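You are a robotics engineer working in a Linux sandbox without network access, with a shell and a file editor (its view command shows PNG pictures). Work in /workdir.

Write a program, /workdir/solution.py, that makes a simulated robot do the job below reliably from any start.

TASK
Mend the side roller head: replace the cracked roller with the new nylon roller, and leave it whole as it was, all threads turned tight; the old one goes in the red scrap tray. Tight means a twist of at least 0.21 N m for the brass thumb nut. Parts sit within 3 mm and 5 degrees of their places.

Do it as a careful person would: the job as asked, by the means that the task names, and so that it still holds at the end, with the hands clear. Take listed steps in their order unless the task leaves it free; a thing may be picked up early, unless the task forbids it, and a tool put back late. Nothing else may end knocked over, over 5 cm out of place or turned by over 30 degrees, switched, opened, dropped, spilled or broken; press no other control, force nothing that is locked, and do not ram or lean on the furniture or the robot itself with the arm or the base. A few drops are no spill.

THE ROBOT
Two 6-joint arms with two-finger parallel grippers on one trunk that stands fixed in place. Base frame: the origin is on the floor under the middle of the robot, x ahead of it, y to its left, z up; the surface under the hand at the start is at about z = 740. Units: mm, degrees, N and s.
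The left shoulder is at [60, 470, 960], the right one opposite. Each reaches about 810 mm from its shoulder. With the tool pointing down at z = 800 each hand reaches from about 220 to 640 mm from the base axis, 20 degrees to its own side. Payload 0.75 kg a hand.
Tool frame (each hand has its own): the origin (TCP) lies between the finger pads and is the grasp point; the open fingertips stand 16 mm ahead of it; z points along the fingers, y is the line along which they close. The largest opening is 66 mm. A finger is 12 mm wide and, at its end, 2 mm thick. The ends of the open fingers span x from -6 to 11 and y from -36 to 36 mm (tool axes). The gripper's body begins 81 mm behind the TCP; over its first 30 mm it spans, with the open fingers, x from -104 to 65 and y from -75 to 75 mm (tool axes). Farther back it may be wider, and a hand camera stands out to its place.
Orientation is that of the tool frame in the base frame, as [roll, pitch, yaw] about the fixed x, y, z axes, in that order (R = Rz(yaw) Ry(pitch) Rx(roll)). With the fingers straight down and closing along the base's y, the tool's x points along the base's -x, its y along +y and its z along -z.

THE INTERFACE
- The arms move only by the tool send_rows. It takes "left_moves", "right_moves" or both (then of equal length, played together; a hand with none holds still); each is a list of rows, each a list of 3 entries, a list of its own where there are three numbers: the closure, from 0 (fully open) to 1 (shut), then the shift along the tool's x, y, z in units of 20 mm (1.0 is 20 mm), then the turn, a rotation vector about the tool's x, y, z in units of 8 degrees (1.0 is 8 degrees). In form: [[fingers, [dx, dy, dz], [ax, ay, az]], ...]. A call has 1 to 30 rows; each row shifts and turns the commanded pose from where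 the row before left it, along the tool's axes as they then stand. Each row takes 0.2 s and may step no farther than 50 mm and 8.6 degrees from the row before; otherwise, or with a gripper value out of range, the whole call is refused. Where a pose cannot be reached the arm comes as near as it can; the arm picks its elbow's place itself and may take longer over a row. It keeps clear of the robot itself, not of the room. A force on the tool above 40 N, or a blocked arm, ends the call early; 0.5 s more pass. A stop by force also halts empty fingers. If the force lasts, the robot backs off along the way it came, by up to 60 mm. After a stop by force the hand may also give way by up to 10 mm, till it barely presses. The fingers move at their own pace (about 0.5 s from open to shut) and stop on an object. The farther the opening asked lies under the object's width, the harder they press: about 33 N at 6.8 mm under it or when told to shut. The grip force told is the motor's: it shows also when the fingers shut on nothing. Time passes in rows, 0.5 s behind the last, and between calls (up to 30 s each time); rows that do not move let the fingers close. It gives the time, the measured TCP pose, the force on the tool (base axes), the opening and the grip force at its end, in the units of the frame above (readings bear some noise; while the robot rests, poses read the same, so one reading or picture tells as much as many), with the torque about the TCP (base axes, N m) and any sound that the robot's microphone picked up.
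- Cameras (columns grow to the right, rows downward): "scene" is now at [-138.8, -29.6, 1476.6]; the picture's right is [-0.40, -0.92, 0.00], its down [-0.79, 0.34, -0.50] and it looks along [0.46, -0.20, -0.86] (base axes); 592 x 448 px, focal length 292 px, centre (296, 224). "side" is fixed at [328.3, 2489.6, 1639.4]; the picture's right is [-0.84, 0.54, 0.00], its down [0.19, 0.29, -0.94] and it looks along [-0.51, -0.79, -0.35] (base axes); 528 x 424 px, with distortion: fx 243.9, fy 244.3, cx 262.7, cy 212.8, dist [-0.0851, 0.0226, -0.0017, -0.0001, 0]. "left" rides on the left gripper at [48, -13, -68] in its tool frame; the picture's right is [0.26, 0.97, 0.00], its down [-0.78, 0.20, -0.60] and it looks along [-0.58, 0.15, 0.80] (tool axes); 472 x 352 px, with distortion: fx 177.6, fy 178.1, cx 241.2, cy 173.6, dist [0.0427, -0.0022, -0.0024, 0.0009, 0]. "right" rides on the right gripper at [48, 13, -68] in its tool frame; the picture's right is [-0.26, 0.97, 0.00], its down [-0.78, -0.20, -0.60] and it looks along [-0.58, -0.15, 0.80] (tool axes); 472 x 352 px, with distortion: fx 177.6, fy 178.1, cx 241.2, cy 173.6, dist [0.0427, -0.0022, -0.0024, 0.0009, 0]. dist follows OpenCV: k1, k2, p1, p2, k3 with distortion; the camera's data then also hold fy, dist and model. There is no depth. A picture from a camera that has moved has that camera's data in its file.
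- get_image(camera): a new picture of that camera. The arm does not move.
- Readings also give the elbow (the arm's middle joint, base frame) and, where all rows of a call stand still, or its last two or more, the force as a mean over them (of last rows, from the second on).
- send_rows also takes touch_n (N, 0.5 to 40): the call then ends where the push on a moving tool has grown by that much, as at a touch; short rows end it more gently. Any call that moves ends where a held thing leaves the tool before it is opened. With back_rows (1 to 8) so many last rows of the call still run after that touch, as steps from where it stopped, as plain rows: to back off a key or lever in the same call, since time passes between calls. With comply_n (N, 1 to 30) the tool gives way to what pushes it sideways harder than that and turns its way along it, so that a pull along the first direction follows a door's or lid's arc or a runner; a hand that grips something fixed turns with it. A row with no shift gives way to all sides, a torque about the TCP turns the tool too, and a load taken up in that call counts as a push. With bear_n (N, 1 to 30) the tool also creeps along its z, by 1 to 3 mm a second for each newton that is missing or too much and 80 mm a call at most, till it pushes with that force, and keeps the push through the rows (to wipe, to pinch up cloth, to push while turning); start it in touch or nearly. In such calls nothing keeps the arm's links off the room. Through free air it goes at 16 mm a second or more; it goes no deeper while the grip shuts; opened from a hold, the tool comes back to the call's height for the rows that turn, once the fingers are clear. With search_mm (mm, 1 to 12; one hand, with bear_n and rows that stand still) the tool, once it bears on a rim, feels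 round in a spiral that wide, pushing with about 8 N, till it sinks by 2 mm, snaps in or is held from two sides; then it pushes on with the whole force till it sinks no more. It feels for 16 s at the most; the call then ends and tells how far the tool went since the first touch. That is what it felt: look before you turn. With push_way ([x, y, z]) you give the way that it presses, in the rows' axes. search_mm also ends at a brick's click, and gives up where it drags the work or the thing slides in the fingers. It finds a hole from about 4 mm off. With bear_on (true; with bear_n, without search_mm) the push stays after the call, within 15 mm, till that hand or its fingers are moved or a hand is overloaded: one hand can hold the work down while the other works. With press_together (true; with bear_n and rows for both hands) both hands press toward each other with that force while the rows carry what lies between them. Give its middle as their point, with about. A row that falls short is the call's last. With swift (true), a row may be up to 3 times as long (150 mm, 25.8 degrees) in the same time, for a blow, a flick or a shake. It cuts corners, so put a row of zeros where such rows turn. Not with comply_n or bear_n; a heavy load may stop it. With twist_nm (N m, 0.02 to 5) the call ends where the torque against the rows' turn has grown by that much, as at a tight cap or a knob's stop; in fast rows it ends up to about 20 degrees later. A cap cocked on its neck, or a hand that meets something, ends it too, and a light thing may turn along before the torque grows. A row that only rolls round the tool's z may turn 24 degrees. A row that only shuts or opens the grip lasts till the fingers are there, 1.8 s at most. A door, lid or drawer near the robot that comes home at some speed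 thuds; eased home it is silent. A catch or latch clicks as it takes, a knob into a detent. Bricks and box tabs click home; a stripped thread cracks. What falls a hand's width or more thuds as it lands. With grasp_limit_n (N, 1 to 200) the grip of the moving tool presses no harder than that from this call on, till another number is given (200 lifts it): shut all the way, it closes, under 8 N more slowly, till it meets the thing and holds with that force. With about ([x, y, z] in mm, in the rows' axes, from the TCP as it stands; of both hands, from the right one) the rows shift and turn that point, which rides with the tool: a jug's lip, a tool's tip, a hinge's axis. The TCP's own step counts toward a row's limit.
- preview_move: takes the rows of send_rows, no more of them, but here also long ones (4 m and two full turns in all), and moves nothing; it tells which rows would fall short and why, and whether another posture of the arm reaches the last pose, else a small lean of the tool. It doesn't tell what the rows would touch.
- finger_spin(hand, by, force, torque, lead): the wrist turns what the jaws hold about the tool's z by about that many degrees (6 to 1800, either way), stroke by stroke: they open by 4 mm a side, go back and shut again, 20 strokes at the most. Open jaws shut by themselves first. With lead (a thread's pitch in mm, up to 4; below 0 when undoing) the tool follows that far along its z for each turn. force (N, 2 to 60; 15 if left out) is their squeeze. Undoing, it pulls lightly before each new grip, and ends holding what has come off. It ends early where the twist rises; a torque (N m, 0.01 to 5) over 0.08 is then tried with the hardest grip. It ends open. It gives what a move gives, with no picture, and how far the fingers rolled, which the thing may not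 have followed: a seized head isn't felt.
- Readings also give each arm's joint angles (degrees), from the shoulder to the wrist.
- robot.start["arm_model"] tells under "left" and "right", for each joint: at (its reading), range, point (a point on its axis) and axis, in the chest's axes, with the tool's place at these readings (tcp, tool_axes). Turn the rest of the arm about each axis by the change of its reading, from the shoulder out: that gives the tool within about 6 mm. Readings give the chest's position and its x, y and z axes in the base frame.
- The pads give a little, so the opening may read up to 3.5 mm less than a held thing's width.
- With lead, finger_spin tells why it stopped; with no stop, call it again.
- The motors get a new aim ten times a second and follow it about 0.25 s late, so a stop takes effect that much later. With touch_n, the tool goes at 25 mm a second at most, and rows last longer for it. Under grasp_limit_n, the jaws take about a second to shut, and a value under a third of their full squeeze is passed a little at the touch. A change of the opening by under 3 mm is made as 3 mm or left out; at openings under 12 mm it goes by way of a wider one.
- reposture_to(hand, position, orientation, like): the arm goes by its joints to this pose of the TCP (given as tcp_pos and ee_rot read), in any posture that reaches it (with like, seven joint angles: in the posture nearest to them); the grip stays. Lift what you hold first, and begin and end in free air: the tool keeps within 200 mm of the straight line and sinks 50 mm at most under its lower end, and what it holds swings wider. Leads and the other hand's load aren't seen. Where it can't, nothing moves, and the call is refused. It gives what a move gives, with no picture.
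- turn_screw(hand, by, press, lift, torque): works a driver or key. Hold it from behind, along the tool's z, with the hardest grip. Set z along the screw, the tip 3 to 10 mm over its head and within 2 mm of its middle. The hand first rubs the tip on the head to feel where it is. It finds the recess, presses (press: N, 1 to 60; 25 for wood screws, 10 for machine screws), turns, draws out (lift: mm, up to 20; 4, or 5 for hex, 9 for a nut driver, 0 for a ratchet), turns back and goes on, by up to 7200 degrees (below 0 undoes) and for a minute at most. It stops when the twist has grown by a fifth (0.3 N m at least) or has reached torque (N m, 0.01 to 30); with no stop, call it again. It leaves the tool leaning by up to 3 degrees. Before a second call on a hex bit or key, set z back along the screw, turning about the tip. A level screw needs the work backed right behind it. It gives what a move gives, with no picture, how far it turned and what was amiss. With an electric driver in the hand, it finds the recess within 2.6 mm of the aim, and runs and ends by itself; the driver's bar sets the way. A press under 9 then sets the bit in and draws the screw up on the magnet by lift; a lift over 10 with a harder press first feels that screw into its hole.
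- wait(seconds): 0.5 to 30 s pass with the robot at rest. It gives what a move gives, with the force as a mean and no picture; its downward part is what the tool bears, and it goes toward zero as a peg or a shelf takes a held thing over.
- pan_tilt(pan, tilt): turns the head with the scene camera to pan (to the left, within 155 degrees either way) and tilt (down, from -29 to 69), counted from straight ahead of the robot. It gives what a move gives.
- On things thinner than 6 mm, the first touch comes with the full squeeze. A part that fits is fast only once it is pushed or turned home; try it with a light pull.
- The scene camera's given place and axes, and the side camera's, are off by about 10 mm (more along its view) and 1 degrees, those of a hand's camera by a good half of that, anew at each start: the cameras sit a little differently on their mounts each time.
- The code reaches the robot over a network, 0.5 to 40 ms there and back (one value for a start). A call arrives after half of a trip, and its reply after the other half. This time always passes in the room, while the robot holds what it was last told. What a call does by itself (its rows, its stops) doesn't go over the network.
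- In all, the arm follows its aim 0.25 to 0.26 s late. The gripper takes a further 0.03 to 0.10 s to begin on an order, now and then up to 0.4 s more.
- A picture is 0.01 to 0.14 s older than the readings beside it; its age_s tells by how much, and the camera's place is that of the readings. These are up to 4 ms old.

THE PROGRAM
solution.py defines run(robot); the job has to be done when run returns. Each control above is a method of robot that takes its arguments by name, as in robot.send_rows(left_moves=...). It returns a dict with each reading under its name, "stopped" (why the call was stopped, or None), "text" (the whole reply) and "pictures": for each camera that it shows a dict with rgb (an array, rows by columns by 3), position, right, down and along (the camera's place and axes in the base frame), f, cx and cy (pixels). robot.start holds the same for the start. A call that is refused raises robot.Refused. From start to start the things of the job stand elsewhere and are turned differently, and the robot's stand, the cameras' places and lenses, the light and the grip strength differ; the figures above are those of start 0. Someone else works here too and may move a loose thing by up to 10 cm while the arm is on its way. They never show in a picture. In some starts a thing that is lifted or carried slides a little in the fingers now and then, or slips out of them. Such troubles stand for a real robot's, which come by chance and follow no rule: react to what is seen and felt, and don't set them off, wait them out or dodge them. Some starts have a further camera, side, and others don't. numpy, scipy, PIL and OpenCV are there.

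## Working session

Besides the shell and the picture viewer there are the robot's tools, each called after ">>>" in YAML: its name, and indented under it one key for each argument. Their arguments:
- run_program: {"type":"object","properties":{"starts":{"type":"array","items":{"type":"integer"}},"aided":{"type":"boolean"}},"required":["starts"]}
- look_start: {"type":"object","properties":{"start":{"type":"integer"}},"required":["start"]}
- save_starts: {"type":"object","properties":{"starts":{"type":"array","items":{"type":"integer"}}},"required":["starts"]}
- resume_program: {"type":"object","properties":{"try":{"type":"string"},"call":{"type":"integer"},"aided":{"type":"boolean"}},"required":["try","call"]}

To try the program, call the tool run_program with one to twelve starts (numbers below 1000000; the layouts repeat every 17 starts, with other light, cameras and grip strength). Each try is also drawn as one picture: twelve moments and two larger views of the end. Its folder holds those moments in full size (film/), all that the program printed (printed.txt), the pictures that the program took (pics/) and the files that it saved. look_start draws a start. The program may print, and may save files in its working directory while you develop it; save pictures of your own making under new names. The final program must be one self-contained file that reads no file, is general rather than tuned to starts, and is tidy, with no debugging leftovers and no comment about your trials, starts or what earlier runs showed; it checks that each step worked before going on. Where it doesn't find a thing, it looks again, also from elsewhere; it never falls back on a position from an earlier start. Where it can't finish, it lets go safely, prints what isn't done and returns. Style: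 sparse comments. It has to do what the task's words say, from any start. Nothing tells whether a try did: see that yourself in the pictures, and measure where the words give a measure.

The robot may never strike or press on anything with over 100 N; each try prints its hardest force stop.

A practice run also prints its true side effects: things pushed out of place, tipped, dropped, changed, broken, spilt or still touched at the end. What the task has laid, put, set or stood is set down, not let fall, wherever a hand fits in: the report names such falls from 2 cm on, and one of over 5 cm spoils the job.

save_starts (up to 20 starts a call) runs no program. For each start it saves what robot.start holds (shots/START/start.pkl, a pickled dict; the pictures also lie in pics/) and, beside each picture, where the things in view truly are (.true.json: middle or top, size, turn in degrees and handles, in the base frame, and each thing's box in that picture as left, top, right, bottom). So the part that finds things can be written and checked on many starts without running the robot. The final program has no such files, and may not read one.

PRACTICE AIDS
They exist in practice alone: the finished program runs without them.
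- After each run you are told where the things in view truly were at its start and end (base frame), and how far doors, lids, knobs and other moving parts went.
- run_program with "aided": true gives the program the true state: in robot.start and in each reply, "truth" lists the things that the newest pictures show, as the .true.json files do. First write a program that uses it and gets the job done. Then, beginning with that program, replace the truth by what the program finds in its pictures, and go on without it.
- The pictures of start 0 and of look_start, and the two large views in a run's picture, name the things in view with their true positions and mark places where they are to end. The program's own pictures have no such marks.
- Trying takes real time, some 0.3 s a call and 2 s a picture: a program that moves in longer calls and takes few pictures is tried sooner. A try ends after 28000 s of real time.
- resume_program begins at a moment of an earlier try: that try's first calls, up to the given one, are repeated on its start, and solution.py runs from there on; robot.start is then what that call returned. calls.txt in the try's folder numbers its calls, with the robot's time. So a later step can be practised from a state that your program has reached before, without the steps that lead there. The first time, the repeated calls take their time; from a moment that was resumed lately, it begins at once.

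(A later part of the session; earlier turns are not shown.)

```bash
cd /workdir; sed -n 370,720p src/d_job.py
```

```text
    def draw_off(self, arm, part):
        """Lift the held part straight up off its post."""
        pose = upright(arm.pose() @ arm.held)
        clear = shift(*(part.seat - pose)[:2, 3], part.rim + 14 - pose[2, 3]) @ pose @ inv(arm.held)
        for _ in range(4):
            arm.go(clear, step=6)
            if (arm.pose() @ arm.held)[2, 3] > part.rim + 6:
                self.observe(arm)
                return
        raise Failed(f'the {part.name} does not come off its post')

    def take_off(self, arm, part):
        pose = self.turned(arm, part, part.pose)
        lean = self.lean_for(arm, part, pose, part.rim + 20)
        for _ in range(3):
            self.reach_for(arm, part, pose @ part.grasp(lean))
            if self.clasp(arm, part, pose):
                return self.draw_off(arm, part)
        raise Failed(f'the fingers find no hold on the {part.name}')

    def pick_up(self, arm, part, least=0):
        for _ in range(6):
            self.locate(arm, part)
            pose, grasp, carries = self.plan_pick(arm, part, least)
            self.travel(arm, shift(z=40) @ pose @ grasp)
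            arm.grip(part.opening)
            if not self.spot(arm, self.observe(arm), part, 0) or apart(part.pose, pose) > 10:
                continue
            pose = part.pose if part.shape is BAR else shift(*gap(pose, part.pose)[:3]) @ pose
            arm.go(shift(z=20) @ pose @ grasp, step=8, lead=1)
            arm.go(pose @ grasp, step=5, lead=1, touch_n=12)
            if arm.miss(pose @ grasp)[2] > -5 and self.clasp(arm, part, pose):
                if carries:
                    self.rise(arm, 30)
                    self.observe(arm)
                    return
                self.pull_clear(arm)
            self.rise(arm, 60)
        raise Failed(f'the fingers find no hold on the {part.name}')

    def pull_clear(self, arm):
        """Slide the gripped part along the bench to where there is most room, and let go of it."""
        part, grasp = arm.load, arm.pose()

        def room_after(move):
            return min(self.ease(arm, part, move @ grasp), self.room(arm, apply(move @ grasp @ arm.held, part.hull()), part))

        ways = [rot([0, 0, angle])[:, 0] for angle in range(0, 360, 20)]
        way = max(ways, key=lambda way: sum(room_after(shift(*way * far)) for far in (15, 30, 45, 60)))
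        arm.go(shift(*way * 60) @ grasp, step=6, lead=1, touch_n=15)
        pose = upright(arm.pose() @ arm.held)
        self.let_go(arm, shift(z=-pose[2, 3]) @ pose)

    def lower(self, arm, pose, within=2.):
        """Lower the held part toward the pose until it bears on something; give its height over the pose."""
        height = (arm.pose() @ arm.held)[2, 3] - pose[2, 3]
        for _ in range(6):
            touched = arm.go(shift(z=-8) @ pose @ inv(arm.held), step=4, lead=0, touch_n=4)
            before, height = height, (arm.pose() @ arm.held)[2, 3] - pose[2, 3]
            if touched and height < within or before - height < 1:
                break
        return height

    def set_down(self, arm, place, ground=None):
        """Stand the held part at the place. False if the ground there has another colour or lies higher."""
        self.travel(arm, shift(z=45) @ place @ inv(arm.held))
        view = self.observe(arm)
        if ground and ground(*self.colours_around(arm, view, place).T).mean() < .85:
            return False
        arm.go(shift(z=15) @ place @ inv(arm.held), step=10)
        if self.lower(arm, place, 4) > 6:
            self.rise(arm, 30)
            return False
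        self.let_go(arm, upright(arm.pose() @ arm.held))
        self.rise(arm, 45)
        return True

    def put_aside(self, arm, users=()):
        part = arm.load
        taken = []
        for place in self.free_places(arm, part, users):
            if any(apart(place, other) < 50 for other in taken):
                continue
            if self.set_down(arm, place):
                return
            taken.append(place)
        raise Failed(f'there is no room on the bench for the {part.name}')

    def slip_on(self, arm, part, rest):
        """Put the held part over its post and lower it to the height where it rests."""
        for _ in range(5):
            seat = self.turned(arm, part, part.seat)
            rim, bottom = shift(z=part.rim - seat[2, 3]) @ seat, shift(z=rest - seat[2, 3]) @ seat
            aside = shift(y=-2 * arm.mount[1, 3] * (part.shape is BAR))
            self.travel(arm, arm.within_reach(shift(z=45) @ rim @ inv(arm.held) @ aside))
            self.observe(arm)
            arm.go(arm.above(rim @ inv(arm.held), 26), step=10)
            if not self.observe(arm).anchored:
                continue
            arm.glide(rim @ inv(arm.held), 4)
            height = self.lower(arm, bottom)
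            for _ in range(3):
                if height < 2:
                    return
                down = (-arm.pose()[2, :3]).tolist()
                arm.rows([STILL] * 5, bear_n=5, search_mm=3, push_way=down)
                before, height = height, self.lower(arm, bottom)
                if before - height < 2 or apart(arm.pose() @ arm.held, seat) > 4:
                    break
            if height < 2 and apart(arm.pose() @ arm.held, seat) < 4:
                return
            self.draw_off(arm, part)
        raise Failed(f'the {part.name} does not go onto its post')

    # ---- threads

    def strokes(self, arm, nut):
        """The grip in the middle of a stroke, the stroke's axis and half its sweep.

        A nearly upright hand just rolls. One that has to lean swings about the post, in short strokes.
        The fingertips keep their height over the tie bar while the nut runs along its thread."""
        pose = arm.facing(nut.seat[:3, 3] + (9 - nut.tips) * UP)
        lean = self.lean_for(arm, nut, pose, pose[2, 3] + 5)
        if lean <= 6:
            grasp = pose @ nut.grasp(lean)
            return grasp, grasp[:3, 2], 160
        return pose @ nut.grasp(self.lean_for(arm, nut, pose @ yawed(45), pose[2, 3] + 5)), -UP, 45

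    def stroke_pose(self, arm, nut, angle):
        grasp, axis, _ = self.strokes(arm, nut)
        return turn_about(apply(grasp, [0, 0, 10]), axis * angle) @ grasp

    def angle(self, arm, nut):
        grasp, axis, _ = self.strokes(arm, nut)
        return gap(grasp, arm.pose())[3:] @ axis

    def swing(self, arm, nut, start, end, pace=24, press=0., arch=0., **options):
        """Set the fingers, then turn the hand between two angles of the stroke. True if stopped early."""
        if self.strokes(arm, nut)[2] > 90:
            n = int(abs(end - start) / pace) + 1
            return arm.rows([STILL] + [np.array([0, 0, press, 0, 0, end - start]) / n] * n, **options)
        poses = [shift(z=arch * np.sin(np.pi * t ** .7) - press * t) @ self.stroke_pose(arm, nut, start + (end - start) * t)
                 for t in np.linspace(0, 1, int(abs(end - start) / 7.5) + 2)]
        return arm.follow(poses[1:], origin=poses[0], first=[STILL], **options)

    def swing_open(self, arm, nut, angle):
        """A leaning hand sags as the arm draws in, so it goes back in an arch."""
        arm.closure, start = 1 - 42 / 66, self.angle(arm, nut)
        if self.swing(arm, nut, start, angle, arch=abs(angle - start) / 13, twist_nm=.2):
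            raise Failed(f'the fingers have caught on something beside the {nut.name}')
        self.centre_on(arm, nut, angle)

    def centre_on(self, arm, nut, angle):
        for allowed in (2, 4, 4):
            miss = arm.miss(self.stroke_pose(arm, nut, angle)) * [1, 1, 1, 0]
            if np.linalg.norm(miss) > allowed:
                arm.trim(.6 * miss)

    def stroke(self, arm, nut, start, end, **options):
        """Go back to the start with open fingers and turn the nut to the end. True if stopped early."""
        self.swing_open(arm, nut, start)
        arm.closure = 1 - 18 / 66
        if self.swing(arm, nut, start, end, **options):
            arm.grip(42)
            self.centre_on(arm, nut, self.angle(arm, nut))
            return True
        if not arm.holds(nut):
            raise Failed(f'the fingers find no hold on the {nut.name}')
        height = np.clip(nut.pose[2, 3] + (start - end) / 360 * PITCH, nut.seat[2, 3], THREAD_TOP)
        nut.pose = shift(z=height - nut.seat[2, 3]) @ nut.seat
        return False

    def reach_for_nut(self, arm, nut):
        """The hand stops a little high, as it settles once the wrist turns. Gives half a stroke's sweep."""
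        grasp, _, half = self.strokes(arm, nut)
        self.reach_for(arm, nut, shift(z=4) @ grasp)
        return half

    def unscrew(self, arm, nut):
        half = self.reach_for_nut(arm, nut)
        for turns in (max(THREAD_TOP - nut.pose[2, 3], 0) / PITCH + .7, 1, 1, 2, 2):
            for _ in range(int(np.ceil((360 * turns - half) / (2 * half)))):
                self.stroke(arm, nut, half, -half)
            self.stroke(arm, nut, half, 0)
            before = arm.pose()
            arm.go(shift(z=24) @ before, step=5, touch_n=10)
            if arm.pose()[2, 3] > before[2, 3] + 6:
                nut.on_head = False
                arm.load, arm.held = nut, inv(before) @ arm.facing(nut.pose[:3, 3])
                return self.draw_off(arm, nut)
        raise Failed(f'the {nut.name} does not come off')

    def screw_down(self, arm, nut):
        """Run the nut down, then tighten it in small steps. True if it has taken the twist."""
        half = self.reach_for_nut(arm, nut)
        for i in range(int(9 * 180 / half)):
            pace = 24 if nut.pose[2, 3] > nut.seat[2, 3] + 2.5 else 8
            if self.stroke(arm, nut, -half, half, pace=pace, press=2 * (2 * i * half < 360), twist_nm=.15):
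                break
        self.stroke(arm, nut, -30, -22)
        felt = [0]
        while len(felt) < 15 and felt[-1] < FIRM:
            arm.rows([np.r_[0, 0, 0, -4 * arm.pose()[2, :3]], STILL])
            felt.append(arm.twist_felt())
        self.swing_open(arm, nut, 0)
        self.rise(arm, 45)
        return max(felt) > TIGHT

    # ---- the steps

    def other(self, arm):
        return self.left if arm is self.right else self.right

    def take(self, arm, part, least=0):
        if arm.load is part:
            return
        if not part.on_head:
            self.bring_near(arm, part, 30)
            self.pick_up(arm, part, least)
        elif part.shape is NUT:
            self.unscrew(arm, part)
        else:
            self.take_off(arm, part)

    def bring_near(self, arm, part, most):
        """Have the other hand pass the part across the bench if this one would lean too much to take it."""
        other = self.other(arm)
        if not other.load and self.lean_for(arm, part, self.turned(arm, part, part.pose), 40) > most:
            self.pick_up(other, part)
        if other.load:
            self.put_aside(other, [arm])

    def remove(self, part):
        arm = self.nearer(part, part.seat)
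        self.take(arm, part)
        self.put_aside(arm)

    def scrap(self, part):
        arm = self.nearer(part, part.seat)
        self.take(arm, part)
        self.find_tray(arm)
        if not self.set_down(arm, arm.facing(self.tray[:3, 3] + 4 * UP), red):
            raise Failed('the scrap tray is not free below the hand')

    def fit_on(self, part):
        arm = self.nearer(part, part.seat)
        rest = THREAD_TOP if part.shape is NUT else part.seat[2, 3]
        if not part.on_head or part.pose[2, 3] > rest + 2.5:
            self.take(arm, part, self.lean_for(arm, part, self.turned(arm, part, part.seat), part.rim + 26))
            self.slip_on(arm, part, rest)
            self.let_go(arm, shift(z=rest - part.seat[2, 3]) @ part.seat, True)
            self.rise(arm, part.rim + 45 - rest - part.tips)
        tight = part.shape is not NUT or self.screw_down(arm, part)
        if not self.check_post(arm, part):
            if part.shape is NUT and part.on_head and tight:
                self.unscrew(arm, part)
            raise Failed(f'the {part.name} does not sit on its seat')
        if not tight:
            raise Failed(f'the {part.name} is not tight')

    def survey(self):
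        self.calibrate(self.left)
        self.calibrate(self.right)
        view = self.find_head(self.right, [(470, -80), (470, -200), (450, 50), (380, -120), (560, -120), (470, -320)])
        post = self.find_cracked(view)
        self.old, self.new, self.steel = self.nylons[post], nylon_roller(list(POSTS)[post]), self.steels[post]
        self.old.name, self.old.looks = 'cracked roller', yellowed
        self.new.name, self.new.on_head = 'new nylon roller', False
        self.find_tray(self.right)
        self.left.head = self.right.head
        self.find_head(self.left, [(0, 0), (0, -70), (-50, 40), (50, -20)])
        self.find_new(self.new)
        self.parts.append(self.new)

    def steps(self):
        right_nut, left_nut = self.nuts
        return [('find the head, the tray and the new roller', self.survey),
                ('bring the new roller near', lambda: self.bring_near(self.nearer(self.new, self.new.seat), self.new, 16)),
                ('take off the left thumb nut', lambda: self.remove(left_nut)),
                ('take off the right thumb nut', lambda: self.remove(right_nut)),
                ('take off the tie bar', lambda: self.remove(self.bar)),
                ('take off the steel roller', lambda: self.remove(self.steel)),
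                ('put the cracked roller in the scrap tray', lambda: self.scrap(self.old)),
                ('fit the new roller', lambda: self.fit_on(self.new)),
                ('refit the steel roller', lambda: self.fit_on(self.steel)),
                ('refit the tie bar', lambda: self.fit_on(self.bar)),
                ('refit and tighten the right thumb nut', lambda: self.fit_on(right_nut)),
                ('refit and tighten the left thumb nut', lambda: self.fit_on(left_nut))]

    # ---- troubles

    def regain(self):
        """After a failed try: bring the hand clear and find out where a lost part has got to."""
        arm = self.active
        if arm is None:
            return
        part, arm.load = arm.load, None
        arm.rows([STILL] * 3)
        if part and arm.holds(part):
            arm.load = part
        else:
            arm.grip(arm.width + 10)
            if part:
                pose = upright(arm.pose() @ arm.held)
                part.pose = shift(z=-pose[2, 3]) @ pose
        self.rise(arm, max(OVER_HEAD + 10 - (arm.pose() @ arm.tip())[2, 3], 5))
        if part and not arm.load and apart(part.pose, part.seat) < 40:
            self.check_post(arm, part)

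    def attempt(self, step):
        for tries_left in range(4, -1, -1):
            try:
                return step()
            except Failed:
                self.regain()
                if not tries_left:
                    raise

    def withdraw(self):
        """Set down whatever is still held and bring the hands clear."""
        for arm in self.arms:
            if arm.load:
                self.put_aside(arm)
        if self.active:
            self.park(self.active)


def run(robot):
    job = Job(robot)
    steps = job.steps()
    try:
        while steps:
            job.attempt(steps[0][1])
            steps.pop(0)
        print('The roller is replaced and the head is whole again.')
    except (Failed, robot.Refused) as trouble:
        print(f'Stopped because {trouble}. Not done: ' + '; '.join(name for name, _ in steps) + '.')
    try:
        job.attempt(job.withdraw)
    except (Failed, robot.Refused) as trouble:
        print(f'The hands are not clear because {trouble}.')
```

```bash
cd /workdir; cat dev/harness.py dev/trace.py dev/slips.py dev/sum.py dev/t.sh dev/vs.py; cat tmp/lib2.py; ls runs
```

```text
# ================= development harness =================
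import sys, time, pickle, traceback
np.set_printoptions(precision=2, suppress=True, linewidth=220)
LOG = []
T0 = time.time()


class Proxy:
    def __init__(s, robot):
        s._r = robot; s.start = robot.start; s.Refused = robot.Refused; s.n = 0; s.t = robot.start.get('time_s', 0); s.truth = None
        LOG.append(('start', {}, robot.start))

    def __getattr__(s, name):
        def f(**k):
            r = getattr(s._r, name)(**k); s.n += 1; s.t = r.get('time_s', s.t); s.truth = r.get('truth') or s.truth
            LOG.append((name, k, r)); return r
        return f


def dump(view, name, uv=None, agrees=None, scale=2):
    img = cv2.resize(view.rgb, None, fx=scale, fy=scale, interpolation=cv2.INTER_CUBIC)
    if uv is not None:
        for i, (u, v) in enumerate(uv):
            ok = agrees is None or agrees[i]
            cv2.circle(img, (int(round((u + .5) * scale - .5)), int(round((v + .5) * scale - .5))), 1, (0, 255, 0) if ok else (255, 0, 0), -1)
    cv2.imwrite(name + '.jpg', img[..., ::-1])


def say(*a):
    print(f'[{ROBOT.n} t={ROBOT.t:.0f} r={time.time() - T0:.0f}]', *a, flush=True)


def wrap(robot, body):
    global ROBOT
    ROBOT = Proxy(robot); old = sys.stdout; sys.stdout = open('out.txt', 'w')
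    try:
        body(ROBOT)
    except Exception:
        traceback.print_exc(file=sys.stdout); print(traceback.format_exc()[-300:], file=old)
    finally:
        sys.stdout.flush(); sys.stdout = old
        pickle.dump(LOG, open('log.pkl', 'wb'))


# ================= development tracing =================
import os, functools
DEPTH=[0]; FITS=[]
def short(x):
    if isinstance(x,Arm): return x.side[0].upper()
    if isinstance(x,Part): return x.name
    if isinstance(x,View): return 'view'+('' if getattr(x,'anchored',0) else '(free)')
    if isinstance(x,np.ndarray) and x.shape==(4,4): return str(np.round(x[:3,3],1))
    if isinstance(x,np.ndarray): return 'array'
    if isinstance(x,(float,np.floating)): return f'{x:.2f}'
    if isinstance(x,(tuple,list)): return '('+' '.join(short(y) for y in x[:3])+')'
    return str(x)
def state(arm):
    P=arm.pose(); s=f'tcp{P[:3,3].round(1)} w{arm.width}'
    if arm.load:
        Q=P@arm.held; s+=f' load{Q[:3,3].round(1)} tilt{rotvec(Q[:3,:3]@upright(Q)[:3,:3].T)[:2].round(1)}'+(f' yaw{bearing(Q[:,0]):.2f}' if arm.load.shape is BAR else '')
    return s+f" F{arm.reply[arm.side+'_ft_force']} tw{arm.twist_felt():.2f}"
def truth_of(name,near):
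    t=ROBOT.truth or []; t=t if isinstance(t,list) else t['things']
    return [(a['centre'],a['yaw'],a['tilt']) for a in t if name.split()[-2 if 'roller' in name else -1] in a['name'] and 'centre' in a and 'black' not in a['name']]
def traced(cls,name,post=None):
    f=getattr(cls,name)
    def g(self,*a,**k):
        DEPTH[0]+=1
        try: r=f(self,*a,**k)
        except Exception as e:
            say(' '*DEPTH[0]+name,*map(short,a),'RAISED',type(e).__name__,e); raise
        finally: DEPTH[0]-=1
        arm=self if isinstance(self,Arm) else next((x for x in a if isinstance(x,Arm)),None)
        say(' '*DEPTH[0]+name,*map(short,a),'->',short(r),*([post(self,a,r)] if post else [state(arm)] if arm else []))
        return r
    setattr(cls,name,g)
_fit=Fit.__init__
def fit_init(self,view,T,cov,bodies,*a,**k):
    _fit(self,view,T,cov,bodies,*a,**k); self.n=len(bodies); view.__dict__.setdefault('fits',[]).append(self)
Fit.__init__=fit_init
def show(view):
    F=[f for f in view.__dict__.get('fits',[]) if f.uv is not None]; G=[f for f in F if f.quality>.5] or F[-1:]
    view.__dict__.setdefault('no',ROBOT.n)
    dump(view,f'v{view.no:03d}',np.vstack([f.uv for f in G]) if G else None,np.concatenate([f.agrees for f in G]) if G else None)
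    new=F[view.__dict__.get('told',0):]; view.told=len(F)
    return ' | '.join(f"{'head' if f.n>1 else 'part'} q{f.quality:.2f} n{f.count} x{f.x.round(1)}" for f in sorted(new,key=lambda f:-f.quality)[:3])
traced(Job,'observe',lambda j,a,r:show(r))
traced(Job,'spot',lambda j,a,r:short(a[2].pose)+' '+show(a[1]))
traced(Job,'height_on_post',lambda j,a,r:show(a[1]))
traced(Job,'find_tray',lambda j,a,r:short(j.tray))
traced(Job,'calibrate',lambda j,a,r:untwist(inv(a[0].given)@a[0].mount))
traced(Job,'find_head',lambda j,a,r:str(untwist(a[0].head))+str(a[0].errors[:6]))
for n in 'find_cracked plan_pick pull_clear swing_open clasp draw_off lower set_down slip_on stroke unscrew screw_down let_go reach_for regain'.split(): traced(Job,n)
traced(Arm,'glide')
traced(Job,'colours_around',lambda j,a,r:f'n{len(r)} red{red(*r.T).mean():.2f}')
_rows=Arm.rows
def rows_(self,rows,**k):
    try: return _rows(self,rows,**k)
    finally:
        r=self.reply; e={a:b for a,b in r.items() if a not in ROBOT.start and a!='truth' and 'mean' not in a and 'allow' not in a and 'so far' not in a}
        e={a:b for a,b in e.items() if not(a.startswith('stopped in') and ('touch_n' in k or 'twist_nm' in k) and 'grew' in b)}
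        if e: say('      NOTE',str(e)[:330],state(self) if 'search_mm' in k else '')
Arm.rows=rows_
def save(job,i):
    arms=job.arms
    for a in arms: a.robot=None
    job.robot=None
    import copyreg
    names={id(v):k for k,v in globals().items() if isinstance(v,(Box,Lathe)) or callable(v) and k in('golden','yellowed','grey','white')}
    class P(pickle.Pickler):
        def persistent_id(s,o):
            if isinstance(o,type) and o.__name__ in('Job','Arm','Part'): return o.__name__
            return names.get(id(o))
    P(open(f'job{i}.pkl','wb')).dump(job)
    for a in arms: a.robot=ROBOT
    job.robot=ROBOT; say(f'===== checkpoint {i} call {CALL0+ROBOT.n}')
def restore(path,note=True):
    class U(pickle.Unpickler):
        def persistent_load(s,k): return globals()[k.replace('dark','grey')]
    job=U(open('/workdir/runs/'+path,'rb')).load(); job.robot=ROBOT
    for a in job.arms*note: a.robot=ROBOT; a.note(ROBOT.start)
    return job
def loud(step):
    def f():
        try: step()
        except Failed as e: say('FAILED TRY:',e); raise
    return f
def pick_checkpoint(robot):
    import glob,re
    global FROM,STEP,CALL0
    best=[]
    for d in sum([glob.glob('/workdir/runs/'+a+'*') for a in FROM.split()],[]):
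        for t,i,c in re.findall(r't=(\d+).*checkpoint (\d+) call (\d+)',open(d+'/out.txt').read()):
            if abs(float(t)-robot.start['time_s'])<1.5:
                j=restore(os.path.basename(d)+f'/job{i}.pkl',False)
                best.append((sum(np.abs(np.array(a.reply[a.side+'_tcp_pos'])-robot.start[a.side+'_tcp_pos']).sum() for a in j.arms),-int(i),os.path.basename(d),int(c)))
    _,i,FROM,CALL0=min(best); STEP=-i; say('resuming',FROM,STEP,CALL0,_)
def body(robot):
    if FROM and robot.start['time_s']>0: pick_checkpoint(robot)
    else: globals()['FROM']=''
    job=restore(f'{FROM}/job{STEP}.pkl') if FROM else Job(robot)
    for i,(name,step) in enumerate(job.steps()):
        if i<STEP or i>=UNTIL: continue
        save(job,i); say('=====',name); job.attempt(loud(step))
    save(job,UNTIL)
    if UNTIL>=12: job.attempt(job.withdraw); say('ALL DONE')
def run(robot): wrap(robot,body)
exec(open('/workdir/tmp/lib2.py').read())
import re
np.set_printoptions(precision=0)
for d in sorted(sum([glob.glob('/workdir/runs/'+a+'*') for a in sys.argv[1:]],[])):
    run=d.split('/')[-1]; out=open(d+'/out.txt').read().splitlines()
    ev=[(int(re.match(r'\[(\d+)',l)[1]),i) for i,l in enumerate(out) if 'left the tool' in l]
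    if not ev: continue
    L=log(run); j=load_job(run,max(int(f.split('job')[-1][:-4]) for f in glob.glob(d+'/job*.pkl')))
    for n,i in ev:
        side=next(k for k in L[n][1] if k.endswith('_moves'))[:-6]; arm=getattr(j,side); arm.note(L[n][2]); P=arm.pose()
        step=[l for l in out[:i] if '=====' in l][-1].split('=====')[1].strip()
        key='brass' if 'nut' in step else 'bar' if 'bar' in step else 'steel' if 'steel' in step else 'crack' if 'crack' in step else 'nylon'
        k=n
        while not(L[k][0]=='send_rows' and side+'_moves' in L[k][1] and L[k][1][side+'_moves'][0][0]<.7): k-=1
        seen=[]
        for name,a,r in L[n:n+40]:
            for t in (r.get('truth') or []) if name=='get_image' else []:
                if key in t['name']:
                    c=np.array(t['centre'])-arm.head[:3,3]; e=(tuple((c/8).round()),round(t['tilt']/10))
                    if e not in [s[0] for s in seen] and not(abs(c[0])<4 and abs(abs(c[1])-85)<4 and t['tilt']<3 and c[2]<116 and key!='bar'): seen.append((e,f"{c} tilt{t['tilt']:.0f}"))
        print(run,n,step[:26],'tcp',P[:3,3],f"dt{L[n][2]['time_s']-L[k+1][2]['time_s']:.1f}",'->',*[s[1] for s in seen[:2]])
    _L.clear()
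import sys,glob,re,os
for d in sorted(sum([glob.glob(f'runs/{a}*') for a in sys.argv[1:]],[]),key=lambda d:(d[:8],int(d.split('start')[1]))):
    if not os.path.exists(d+'/out.txt'): print(d,'no out'); continue
    L=open(d+'/out.txt').read().splitlines(); done=any('ALL DONE' in l for l in L)
    cp=[re.search(r't=(\d+).*checkpoint (\d+) call (\d+)',l).groups() for l in L if 'checkpoint' in l]
    print('##',d[5:],'DONE' if done else 'NOT DONE',' '.join(f'{b}:{c}' for a,b,c in cp),'searches',sum('first touch' in l for l in L),[l for l in L if l.startswith('[')][-1].split(']')[0])
    n=0
    for l in L:
        odd='NOTE' in l and not any(k in l for k in('force on the tool changed by as much','first touch','torque against'))
        if 'FAILED TRY' in l or odd or l.startswith('<run_path>') or re.match(r'\w+Error',l) or ('glide' in l or 'clasp' in l or 'set_down' in l) and '-> False' in l:
            n+=1
            if n<9: print('   ',re.sub(r'; the commanded.*|r=\d+','',re.sub(r'\s+',' ',l))[:150])
    if n>=9: print('    ...',n)
#!/bin/bash
# t.sh run from to [width]: trace lines between two calls
awk -v a=$2 -v b=$3 '/^\[/{n=substr($1,2)+0} n>=a&&n<=b' runs/$1/out.txt | sed -E "s/ r=[0-9]+\]/]/; s/the force on the tool changed by as much as was asked[^}]*/touch/; s/; the commanded pose[^}]*//; s/ +/ /g; s/\[ /[/g; s/ \]/]/g" | cut -c1-${4:-200}
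import sys,glob,cv2,numpy as np
run=sys.argv[1]; fs=sorted(glob.glob(f'runs/{run}/v*.jpg'))
sel=eval(sys.argv[2]) if len(sys.argv)>2 and sys.argv[2] else None
if sel is not None: fs=[f for f in fs if int(f[-7:-4]) in sel]
cols=int(sys.argv[3]) if len(sys.argv)>3 else 3; sc=float(sys.argv[4]) if len(sys.argv)>4 else .6
ims=[]
for f in fs:
    im=cv2.resize(cv2.imread(f),None,fx=sc,fy=sc,interpolation=cv2.INTER_AREA); cv2.putText(im,f[-7:-4],(4,16),0,.55,(0,255,255),2); ims.append(im)
while len(ims)%cols: ims.append(ims[0]*0)
cv2.imwrite('tmp/sheet.png',np.vstack([np.hstack(ims[i:i+cols]) for i in range(0,len(ims),cols)]))
import sys,pickle,types,time,glob,copy
exec(''.join(open(f).read() for f in sorted(glob.glob('/workdir/src/*.py'))))
np.set_printoptions(precision=2,suppress=True,linewidth=200)
sys.path.insert(0,'/workdir/dev')
from sheet import sheet
def load_job(run,i):
    class U(pickle.Unpickler):
        def persistent_load(s,k): return globals()[k.replace('dark','grey')]
    return U(open(f'/workdir/runs/{run}/job{i}.pkl','rb')).load()
_L={}
def log(run):
    if run not in _L: _L[run]=pickle.load(open(f'/workdir/runs/{run}/log.pkl','rb'))
    return _L[run]
def view_at(run,n,job):
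    L=log(run); name,k,r=L[n]; assert name=='get_image'
    arm=getattr(job,k['camera']); arm.note(next(L[j][2] for j in range(n,-1,-1) if 'left_tcp_pos' in L[j][2]))
    arm.robot=types.SimpleNamespace(get_image=lambda camera:r)
    return arm,arm.look()
def draw(view,uv=None,agrees=None,scale=3,box=None):
    img=cv2.resize(view.rgb,None,fx=scale,fy=scale,interpolation=cv2.INTER_CUBIC)
    if uv is not None:
        for i,(u,v) in enumerate(uv): cv2.circle(img,(int(round((u+.5)*scale-.5)),int(round((v+.5)*scale-.5))),1,(0,255,0) if agrees is None or agrees[i] else (255,0,0),-1)
    if box is not None: img=img[box[1]*scale:box[3]*scale,box[0]*scale:box[2]*scale]
    return np.ascontiguousarray(img)
002_start0
003_start0
003_start1
003_start12
003_start13
003_start14
003_start8
004_start0
005_start0
006_start0
007_start0
008_start0
009_start0
010_start0
011_start0
012_start0
013_start0
014_start0
015_start2
015_start5
015_start6
015_start9
016_start5
016_start6
017_start5
018_start0
019_start0
020_start0
021_start1
021_start2
021_start5
021_start6
021_start7
021_start9
022_start6
023_start1
024_start6
025_start0
025_start10
025_start11
025_start16
025_start3
025_start4
025_start7
025_start8
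026_start1
026_start10
026_start12
026_start13
026_start14
026_start15
026_start16
026_start18
026_start20
026_start3
026_start5
026_start7
```

```bash
cd /workdir; python dev/sum.py 026; python dev/slips.py 021 023 025 026; ls runs/026_start16 | head -30
```

```text
## 026_start1 DONE 0:0 1:24 2:40 3:78 4:121 5:141 6:160 7:182 8:212 9:263 10:286 11:348 12:416 searches 3 [417 t=724 r=580
## 026_start3 NOT DONE 0:0 1:24 2:24 3:100 4:137 searches 0 [217 t=581 r=606
    [150 t=247 ] NOTE {'stopped in row 3 (right hand)': 'the held thing left the tool
    [150 t=247 ] FAILED TRY: the tie bar has slipped out of the fingers
    [169 t=319 ] FAILED TRY: the tie bar is not to be seen
    [184 t=400 ] FAILED TRY: the tie bar is not to be seen
    [199 t=481 ] FAILED TRY: the tie bar is not to be seen
    [214 t=563 ] FAILED TRY: the tie bar is not to be seen
    <run_path>.Failed: the tie bar is not to be seen
## 026_start5 NOT DONE 0:0 1:24 2:24 3:65 4:101 5:122 6:158 7:180 8:208 searches 0 [289 t=444 r=363
    [139 t=242 ] NOTE {'stopped in row 4 (right hand)': 'the held thing left the tool
    [139 t=242 ] FAILED TRY: the steel roller has slipped out of the fingers
    [219 t=344 ] NOTE {'stopped in row 5 (right hand)': 'the held thing left the tool
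    [219 t=344 ] FAILED TRY: the steel roller has slipped out of the fingers
    [234 t=363 ] FAILED TRY: the steel roller is not to be seen
    [249 t=384 ] FAILED TRY: the steel roller is not to be seen
    [271 t=420 ] FAILED TRY: the steel roller is not to be seen
    [286 t=440 ] FAILED TRY: the steel roller is not to be seen
    ... 9
## 026_start7 NOT DONE 0:0 1:24 2:24 3:119 4:161 5:180 6:200 7:222 8:251 9:276 10:301 11:367 searches 1 [487 t=826 r=614
    [96 t=244 ] NOTE {'heard': 'thud', 'stopped in row 6 (left hand)': 'the held thing left the tool
    [96 t=244 ] FAILED TRY: the left thumb nut has slipped out of the fingers
    [404 t=719 ] FAILED TRY: the fingers find no hold on the left thumb nut
    [429 t=758 ] FAILED TRY: the fingers find no hold on the left thumb nut
    [445 t=776 ] NOTE {'stopped in row 4 (left hand)': 'the held thing left the tool
    [446 t=777 ] NOTE {'heard': 'thud'} 
    [451 t=782 ] FAILED TRY: the fingers find no hold on the left thumb nut
    [467 t=801 ] FAILED TRY: the fingers find no hold on the left thumb nut
    ... 10
## 026_start10 NOT DONE 0:0 1:30 2:46 searches 0 [99 t=157 r=120
    [79 t=136 ] NOTE {'stopped in row 9 (left hand)': 'the held thing left the tool
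    [84 t=142 ] FAILED TRY: the fingers have caught on something beside the left thumb nut
    [87 t=146 ] FAILED TRY: the left arm does not reach [ 10. 111. 169.]
    [90 t=149 ] FAILED TRY: the left arm does not reach [ 11. 112. 169.]
    [93 t=151 ] FAILED TRY: the left arm does not reach [ 11. 112. 174.]
    [96 t=154 ] FAILED TRY: the left arm does not reach [ 11. 112. 177.]
    <run_path>.Failed: the left arm does not reach [ 11. 112. 177.]
## 026_start12 DONE 0:0 1:24 2:24 3:67 4:114 5:170 6:190 7:212 8:239 9:263 10:285 11:347 12:414 searches 0 [415 t=684 r=520
    [99 t=194 ] NOTE {'stopped in row 7 (right hand)': 'the held thing left the tool
    [129 t=231 ] NOTE {'stopped in row 6 (right hand)': 'the held thing left the tool
    [129 t=231 ] FAILED TRY: the tie bar has slipped out of the fingers
## 026_start13 DONE 0:0 1:24 2:40 3:82 4:120 5:140 6:160 7:187 8:216 9:243 10:267 11:329 12:414 searches 3 [415 t=678 r=522
## 026_start14 DONE 0:0 1:26 2:42 3:116 4:183 5:203 6:223 7:244 8:293 9:320 10:343 11:405 12:510 searches 4 [511 t=986 r=754
    [148 t=333 ] NOTE {'heard': 'thud', 'stopped in row 11 (right hand)': 'the held thing left the tool
    [148 t=333 ] FAILED TRY: the right thumb nut has slipped out of the fingers
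    [164 t=356 ] NOTE {'stopped in row 23 (right hand)': 'the held thing left the tool
    [164 t=356 ] FAILED TRY: the right thumb nut has slipped out of the fingers
## 026_start15 DONE 0:0 1:24 2:40 3:78 4:117 5:137 6:158 7:181 8:229 9:256 10:282 11:346 12:424 searches 3 [425 t=701 r=546
## 026_start16 NOT DONE 0:0 1:24 2:40 3:117 4:155 5:175 6:194 7:216 searches 4 [297 t=561 r=466
    [269 t=525 ] FAILED TRY: the new nylon roller does not go onto its post
    [295 t=557 ] FAILED TRY: the right arm does not reach [ -2. -2. 152.]
    [297 t=561 ] NOTE {'stopped in row 9 (right hand)': 'the held thing left the tool
    <run_path>.Failed: the right arm does not reach [ -2. -2. 152.]
    <run_path>.Failed: the new nylon roller has slipped out of the fingers
## 026_start18 DONE 0:0 1:24 2:48 3:90 4:128 5:149 6:169 7:191 8:215 9:240 10:265 11:327 12:396 searches 1 [397 t=658 r=499
## 026_start20 DONE 0:0 1:24 2:24 3:97 4:134 5:154 6:173 7:195 8:226 9:252 10:276 11:337 12:403 searches 1 [404 t=745 r=565
021_start5 116 take off the right thumb n tcp [  0. -85. 159.] dt2.4 -> [-161. -111.    7.] tilt0 [-17. -77. 119.] tilt0
023_start1 25 refit the tie bar tcp [-126. -381.   50.] dt1.2 -> [-127. -379.    4.] tilt0 [-128. -379.   32.] tilt0
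025_start10 89 take off the left thumb nu tcp [-95. 218.  75.] dt5.4 -> [-98. 216.  11.] tilt0 [-100.  217.   36.] tilt0
025_start10 140 take off the right thumb n tcp [-46. -98. 162.] dt4.5 -> [-98. 219.   8.] tilt0 [  70. -539. -662.] tilt180
025_start3 55 take off the left thumb nu tcp [ -3.  87. 159.] dt2.8 -> [-11. -85. 115.] tilt0 [-27. 191.  32.] tilt179
025_start7 322 refit and tighten the righ tcp [-113. -116.  164.] dt3.6 -> [-116.  219.    8.] tilt0 [-135. -124.    8.] tilt0
025_start7 494 refit and tighten the left tcp [ -2.  89. 119.] dt-1.1 -> [  0.  91. 115.] tilt0 [  0. -79. 115.] tilt0
026_start10 79 take off the left thumb nu tcp [-19.  67. 142.] dt0.0 ->
026_start12 99 take off the right thumb n tcp [-19. -70. 131.] dt0.0 -> [-109.  264.   10.] tilt0 [  1. -80. 147.] tilt6
026_start12 129 take off the tie bar tcp [ -39. -112.  160.] dt5.6 -> [-60. -73.   8.] tilt180 [-120.  -78.   32.] tilt179
026_start14 148 take off the right thumb n tcp [-124. -117.  136.] dt5.6 -> [-95. 223.   5.] tilt0 [-185. -156.    5.] tilt180
026_start14 164 take off the right thumb n tcp [-121. -116.   66.] dt6.5 -> [-95. 223.   5.] tilt0 [-135.  -73.    5.] tilt0
026_start16 297 fit the new roller tcp [-18. -16. 151.] dt119.3 ->
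026_start3 150 take off the tie bar tcp [ -1.  -1. 154.] dt3.1 -> [ -7.   0. 115.] tilt8
026_start5 139 take off the steel roller tcp [-154.   20.   45.] dt8.7 -> [-17.  93.  76.] tilt0 [-160.   29.   12.] tilt0
026_start5 219 refit the steel roller tcp [-176.   17.  144.] dt2.7 ->
026_start7 96 take off the left thumb nu tcp [-72. 172. 160.] dt4.8 -> [-101.  313.   10.] tilt180 [  1. -79. 115.] tilt0
026_start7 445 refit and tighten the left tcp [  4.  90. 129.] dt0.0 -> [235. 190.  16.] tilt90 [  1. -79. 115.] tilt0
calls.txt
film
film.png
job0.pkl
job1.pkl
job2.pkl
job3.pkl
job4.pkl
job5.pkl
job6.pkl
job7.pkl
log.pkl
out.txt
pics
printed.txt
solution.py
v015.jpg
v017.jpg
v022.jpg
v024.jpg
v026.jpg
v029.jpg
v034.jpg
v036.jpg
v043.jpg
v045.jpg
v111.jpg
v113.jpg
v121.jpg
v123.jpg
```

```bash
cd /workdir; dev/t.sh 026_start16 216 300 230
```

```text
[216 t=431] set_down R [13.1 -275.7 4.] <function red at 0x7ff54fb39ee0> -> True tcp[9.9 -277.3 85.5] w62.2 F[0.7, -0.3, -2.4] tw0.02
[216 t=431] ===== checkpoint 7 call 216
[216 t=431] ===== fit the new roller
[218 t=435] observe R -> view head q0.71 n490 x[0.2 0.1 0.1 -0.1 0. 0.]
[218 t=435] spot R view new nylon roller 250 -> True [-138.5 118.6 1.5] part q0.93 n169 x[-0.8 0.1 1.5 -0.6 -0.8 0.]
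[218 t=435] plan_pick R new nylon roller 5 -> ([-138.5 118.6 1.5] [0.9 0. 43.] True) tcp[-155.5 90.3 156.2] w62.2 F[-1.8, -4.0, -0.3] tw0.01
[221 t=438] observe R -> view head q0.68 n229 x[0.3 -0.6 -0.2 -0.1 0. 0.]
[221 t=438] spot R view new nylon roller 0 -> True [-139.3 118.6 2.4] part q0.97 n163 x[0.1 0.7 2.4 -0.7 -0.7 0.]
[224 t=442] clasp R new nylon roller [-139.3 118.6 2.4] -> True tcp[-140.5 116.9 42.7] w40.5 load[-139.3 118.6 2.4] tilt[-0. 0.] F[1.6, 0.1, 5.9] tw0.00
[226 t=443] observe R -> view part q0.92 n116 x[-0.5 -0.5 -0.7 -0.1 1. -0.] | head q0.62 n144 x[0.2 -0.1 0.3 -0. -0.1 0.]
[228 t=446] observe R -> view part q0.95 n116 x[0. -0. -0. -0.1 0. -0.] | head q0.81 n626 x[-0.2 0.1 0. 0. 0.1 -0.]
[230 t=448] observe R -> view part q0.97 n116 x[0. 0. 0. 0. -0. -0.] | head q0.84 n606 x[-0.2 0.2 -0.2 -0. 0.1 0.]
[234 t=451] glide [-1.2 -1.4 146.1] 4 -> True tcp[-1.2 -0.2 151.] w40.5 load[0.1 0.8 109.9] tilt[-0.5 -0.1] F[2.3, 1.2, 0.1] tw-0.01
[235 t=454] NOTE {'stopped in row 10 (right hand)': "touch} 
[236 t=455] NOTE {'stopped in row 3 (right hand)': "touch} 
[236 t=455] lower R [0. 0. 24.] -> 57.75 tcp[-1. -0.7 122.9] w40.5 load[0.4 0.3 81.8] tilt[-0.6 -0.2] F[-3.0, -2.2, -2.3] tw0.02
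[237 t=466] NOTE {'the right tool went since the first touch': [0.1, -0.4, -54.0], 'stopped in row 5 (right hand)': 'it sank and bears again, or is held from two sides} tcp[-1.3 -1.1 68.4] w39.8 load[-2. -1.5 27.3] tilt[-2.4 2.7] 
[238 t=467] NOTE {'stopped in row 2 (right hand)': "touch} 
[238 t=467] lower R [0. 0. 24.] -> 4.08 tcp[-1.6 -1.3 69.2] w39.8 load[-1.9 -1.4 28.1] tilt[-2.1 2.2] F[-6.1, -5.3, -1.4] tw-0.02
[239 t=485] NOTE {'the right tool went since the first touch': [-1.6, -1.2, 1.9]} tcp[-3.1 -2.5 68.6] w38.8 load[-2.9 -2. 27.5] tilt[-1.2 1.5] F[-2.3, -4.8, 3.1] tw0.01
[240 t=486] NOTE {'stopped in row 3 (right hand)': "touch} 
[240 t=486] lower R [0. 0. 24.] -> 5.65 tcp[-3. -2.4 70.8] w38.8 load[-2.8 -1.7 29.7] tilt[-1. 1.3] F[-5.2, -4.5, -0.9] tw0.00
[243 t=490] observe R -> view part q0.92 n114 x[-2.5 0.1 -2.2 0.4 2.9 -0.] | head q0.85 n567 x[-0.1 0.1 0.2 0. 0. 0.]
[243 t=490] draw_off R new nylon roller -> None tcp[-1.2 -1.6 156.4] w38.8 load[1.8 1.1 113.] tilt[1.3 -2.2] F[4.6, 4.1, -1.0] tw-0.01
[245 t=491] observe R -> view part q0.96 n114 x[-0.1 0. -0.2 0. -0. -0.] | head q0.80 n532 x[-0.7 -0.6 0.1 -0.1 0.1 -0.]
[247 t=493] observe R -> view(free) part q0.93 n114 x[-0. 0. 0. 0. -0. 0.] | head q0.56 n557 x[7.6 4.5 0.3 0.4 -0.8 0.2] | head q0.12 n604 x[0.9 0.5 0.1 0. -0.1 0.]
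[249 t=494] observe R -> view(free) part q0.90 n114 x[-0.1 0.1 -0.1 0.1 0. 0.] | head q0.13 n534 x[1.2 0.3 0. 0. -0.1 -0.] | head q0.10 n532 x[-2.1 -0.8 -0.3 -0. 0.2 -0.1]
[251 t=495] observe R -> view(free) part q0.93 n114 x[0. -0.1 0. -0.1 -0.1 -0.] | head q0.54 n565 x[7.4 4.5 0.5 0.4 -0.8 0.2] | head q0.16 n605 x[1.6 -0.3 0. -0.1 -0.2 -0.]
[253 t=496] observe R -> view(free) part q0.93 n114 x[-0.1 0. -0.1 0. 0.1 0.] | head q0.26 n572 x[-7.6 -2.7 -0.8 -0.3 0.9 -0.] | head q0.11 n528 x[-0.2 -0.3 -0.1 -0. 0. 0.]
[255 t=498] observe R -> view part q0.92 n114 x[0.1 -0. 0.1 -0. -0.1 -0.] | head q0.74 n558 x[3.8 3. 2.3 0.2 -0.4 0.1]
[258 t=501] glide [-1.5 -1.9 148.6] 4 -> True tcp[-1.5 -1.5 152.8] w38.8 load[-0. 0.5 109.1] tilt[0.2 0.1] F[4.4, 3.3, -1.7] tw-0.01
[259 t=503] NOTE {'stopped in row 7 (right hand)': "touch} 
[260 t=504] NOTE {'stopped in row 2 (right hand)': "touch} 
[261 t=505] NOTE {'stopped in row 3 (right hand)': "touch} 
[261 t=505] lower R [0. 0. 24.] -> 61.70 tcp[-1.2 -0.9 129.3] w38.8 load[0.7 1.3 85.7] tilt[0.5 -0.5] F[-4.0, -5.7, -1.4] tw0.01
[262 t=518] NOTE {'the right tool went since the first touch': [-3.4, -3.1, -62.3], 'stopped in row 5 (right hand)': 'it sank and bears again, or is held from two sides} tcp[-4.8 -4. 67.] w38.4 load[-3.9 -2.5 23.3] tilt[-0.5 0.8] 
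[263 t=519] NOTE {'stopped in row 3 (right hand)': "touch} 
[263 t=519] lower R [0. 0. 24.] -> -0.87 tcp[-4.6 -3.9 66.8] w38.4 load[-3.7 -2.4 23.1] tilt[-0.4 0.7] F[4.7, 3.9, 5.3] tw0.01
[265 t=523] observe R -> view(free) part q0.95 n114 x[-0.5 0.2 -0.5 0.3 1.1 0.] | head q0.85 n599 x[-3.2 -1.8 -1.5 -0.3 0.4 -0.] | head q0.85 n599 x[-3.2 -1.8 -1.5 -0.3 0.4 -0.]
[265 t=523] draw_off R new nylon roller -> None tcp[-2.7 -2.2 162.7] w38.4 load[-0.3 0.1 118.6] tilt[0.9 -1.5] F[-4.2, -4.4, -1.7] tw-0.00
[267 t=524] observe R -> view part q0.94 n114 x[0. 0.1 -0. 0.1 -0. 0.] | head q0.77 n528 x[-2.4 -1.9 -1.3 -0.3 0.3 -0.]
[269 t=525] observe R -> view(free) part q0.97 n114 x[-0. -0. -0. -0. -0.1 -0.] | head q0.19 n617 x[-0.6 0.3 -0.3 0. 0.1 -0.] | head q0.11 n601 x[2.3 0.9 -0.1 0.1 -0.2 0.1]
[269 t=525] slip_on R new nylon roller 24.00 RAISED Failed the new nylon roller does not go onto its post
[269 t=525] FAILED TRY: the new nylon roller does not go onto its post
[271 t=528] regain -> None
[273 t=529] observe R -> view part q0.96 n114 x[-0. 0. 0. 0. 0. 0.] | head q0.78 n527 x[-0.2 -0.1 0.2 0. 0. 0.]
[275 t=530] observe R -> view(free) part q0.96 n114 x[-0. -0. -0.1 -0. -0.1 -0.] | head q0.37 n553 x[9.5 1.4 0.2 0.1 -1.2 -0.1] | head q0.10 n605 x[-0.8 0.3 -0.1 0. 0.1 -0.]
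[277 t=531] observe R -> view(free) part q0.95 n114 x[-0. 0. -0. 0. 0. 0.] | head q0.13 n526 x[1.2 0.3 0.1 0. -0.2 0.] | head q0.11 n527 x[0.4 -0.8 0.2 -0.1 -0.1 0.]
[279 t=533] observe R -> view(free) part q0.97 n114 x[0. -0. 0.1 0. 0. 0.] | head q0.16 n626 x[-0.9 0.5 -0.1 0. 0.1 0.] | head q0.10 n611 x[1.7 0.7 -0.1 0. -0.2 0.]
[281 t=534] observe R -> view(free) part q0.92 n114 x[-0. -0. 0. -0. -0. -0.] | head q0.11 n520 x[0.8 -0.2 0.2 -0. -0.1 0.] | head q0.09 n521 x[0.6 -0.4 0.1 -0. -0.1 0.]
[283 t=535] observe R -> view(free) part q0.96 n114 x[-0. 0. -0.1 0. -0. 0.] | head q0.63 n533 x[6.1 4.5 0.5 0.3 -0.6 0.2] | head q0.24 n576 x[1. -0.2 -0.1 0. -0.2 -0.1]
[285 t=537] observe R -> view(free) part q0.92 n114 x[-0. 0. -0. 0. 0.1 0.] | head q0.13 n532 x[0.7 0.1 -0. -0. -0.1 -0.] | head q0.09 n532 x[-1.6 -0.1 -0.2 0. 0.2 -0.]
[287 t=538] observe R -> view part q0.96 n114 x[0. -0. 0.1 -0.1 -0. -0.] | head q0.82 n575 x[1.7 2.3 0.2 0. 0.1 0.1]
[291 t=542] glide [-1.3 -1.7 149.2] 4 -> True tcp[-3.6 -3.6 150.7] w38.4 load[-2.3 -1.8 106.5] tilt[0.2 0.1] F[-0.7, -1.0, -2.5] tw-0.03
[292 t=543] NOTE {'stopped in row 2 (right hand)': "touch} 
[293 t=544] NOTE {'stopped in row 2 (right hand)': "touch} 
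[293 t=544] lower R [0. 0. 24.] -> 76.02 tcp[-3.1 -3.5 144.2] w38.4 load[-1.9 -1.7 100.] tilt[0.1 0.1] F[-2.7, -1.5, -1.7] tw-0.01
[294 t=556] NOTE {'the right tool went since the first touch': [-0.4, -0.5, -52.5]} tcp[-3.6 -4.3 68.8] w38.4 load[-2.9 -3. 24.6] tilt[-0.6 0.8] F[3.2, 4.6, 4.1] tw0.02
[295 t=557] NOTE {'stopped in row 3 (right hand)': "touch} 
[295 t=557] lower R [0. 0. 24.] -> 1.79 tcp[-4.1 -3.8 70.] w38.4 load[-3.4 -2.5 25.8] tilt[-0.6 0.8] F[-5.0, -3.4, -1.3] tw-0.01
[295 t=557] draw_off R new nylon roller RAISED Failed the right arm does not reach [-2. -2. 152.]
[295 t=557] slip_on R new nylon roller 24.00 RAISED Failed the right arm does not reach [-2. -2. 152.]
[295 t=557] FAILED TRY: the right arm does not reach [-2. -2. 152.]
[297 t=561] NOTE {'stopped in row 9 (right hand)': 'the held thing left the tool} 
[297 t=561] regain RAISED Failed the new nylon roller has slipped out of the fingers
Traceback (most recent call last):
 File "solution.py", line 1351, in attempt
 return step()
 File "solution.py", line 1506, in f
 try: step()
 ~~~~^^
 File "solution.py", line 1322, in <lambda>
 ('fit the new roller', lambda: self.fit_on(self.new)),
 ~~~~~~~~~~~^^^^^^^^^^
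 File "solution.py", line 1288, in fit_on
 self.slip_on(arm, part, rest)
 ~~~~~~~~~~~~^^^^^^^^^^^^^^^^^
 File "solution.py", line 1450, in g
 try: r=f(self,*a,**k)
 ~^^^^^^^^^^^^^
 File "solution.py", line 1150, in slip_on
 self.draw_off(arm, part)
 ~~~~~~~~~~~~~^^^^^^^^^^^
 File "solution.py", line 1450, in g
 try: r=f(self,*a,**k)
 ~^^^^^^^^^^^^^
 File "solution.py", line 1044, in draw_off
 arm.go(clear, step=6)
 ~~~~~~^^^^^^^^^^^^^^^
 File "solution.py", line 622, in go
 return self.follow(poses[1:], **options)
 ~~~~~~~~~~~^^^^^^^^^^^^^^^^^^^^^^
 File "solution.py", line 605, in follow
 before, q = q, self.joints(pose, q)
 ~~~~~~~~~~~^^^^^^^^^
 File "solution.py", line 513, in joints
 raise Failed(f'the {self.side} arm does not reach {pose[:3, 3].round()}')
<run_path>.Failed: the right arm does not reach [-2. -2. 152.]

During handling of the above exception, another exception occurred:

Traceback (most recent call last):
 File "solution.py", line 1418, in wrap
 body(ROBOT)
 ~~~~^^^^^^^
 File "solution.py", line 1525, in body
 save(job,i); say('=====',name); job.attempt(loud(step))
 ~~~~~~~~~~~^^^^^^^^^^^^
 File "solution.py", line 1353, in attempt
 self.regain()
 ~~~~~~~~~~~^^
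 File "solution.py", line 1450, in g
 try: r=f(self,*a,**k)
 ~^^^^^^^^^^^^^
 File "solution.py", line 1344, in regain
 self.rise(arm, max(OVER_HEAD + 10 - (arm.pose() @ arm.tip())[2, 3], 5))
 ~~~~~~~~~^^^^^^^^^^^^^^^^^^^^^^^^^^^^^^^^^^^^^^^^^^^^^^^^^^^^^^^^^^^^^^
 File "solution.py", line 1024, in rise
 arm.go(arm.within_reach(shift(z=height) @ arm.pose()), step=12)
 ~~~~~~^^^^^^^^^^^^^^^^^^^^^^^^^^^^^^^^^^^^^^^^^^^^^^^^^^^^^^^^^
 File "solution.py", line 622, in go
 return self.follow(poses[1:], **options)
 ~~~~~~~~~~~^^^^^^^^^^^^^^^^^^^^^^
 File "solution.py", line 608, in follow
 if self.rows(list(first) + self.steps(aims), **options):
 ~~~~~~~~~^^^^^^^^^^^^^^^^^^^^^^^^^^^^^^^^^^^^^^^^^^^
 File "solution.py", line 1479, in rows_
 try: return _rows(self,rows,**k)
 ~~~~~^^^^^^^^^^^^^^^
 File "solution.py", line 584, in rows
 raise Failed(f'the {self.load.name} has slipped out of the fingers')
<run_path>.Failed: the new nylon roller has slipped out of the fingers
```

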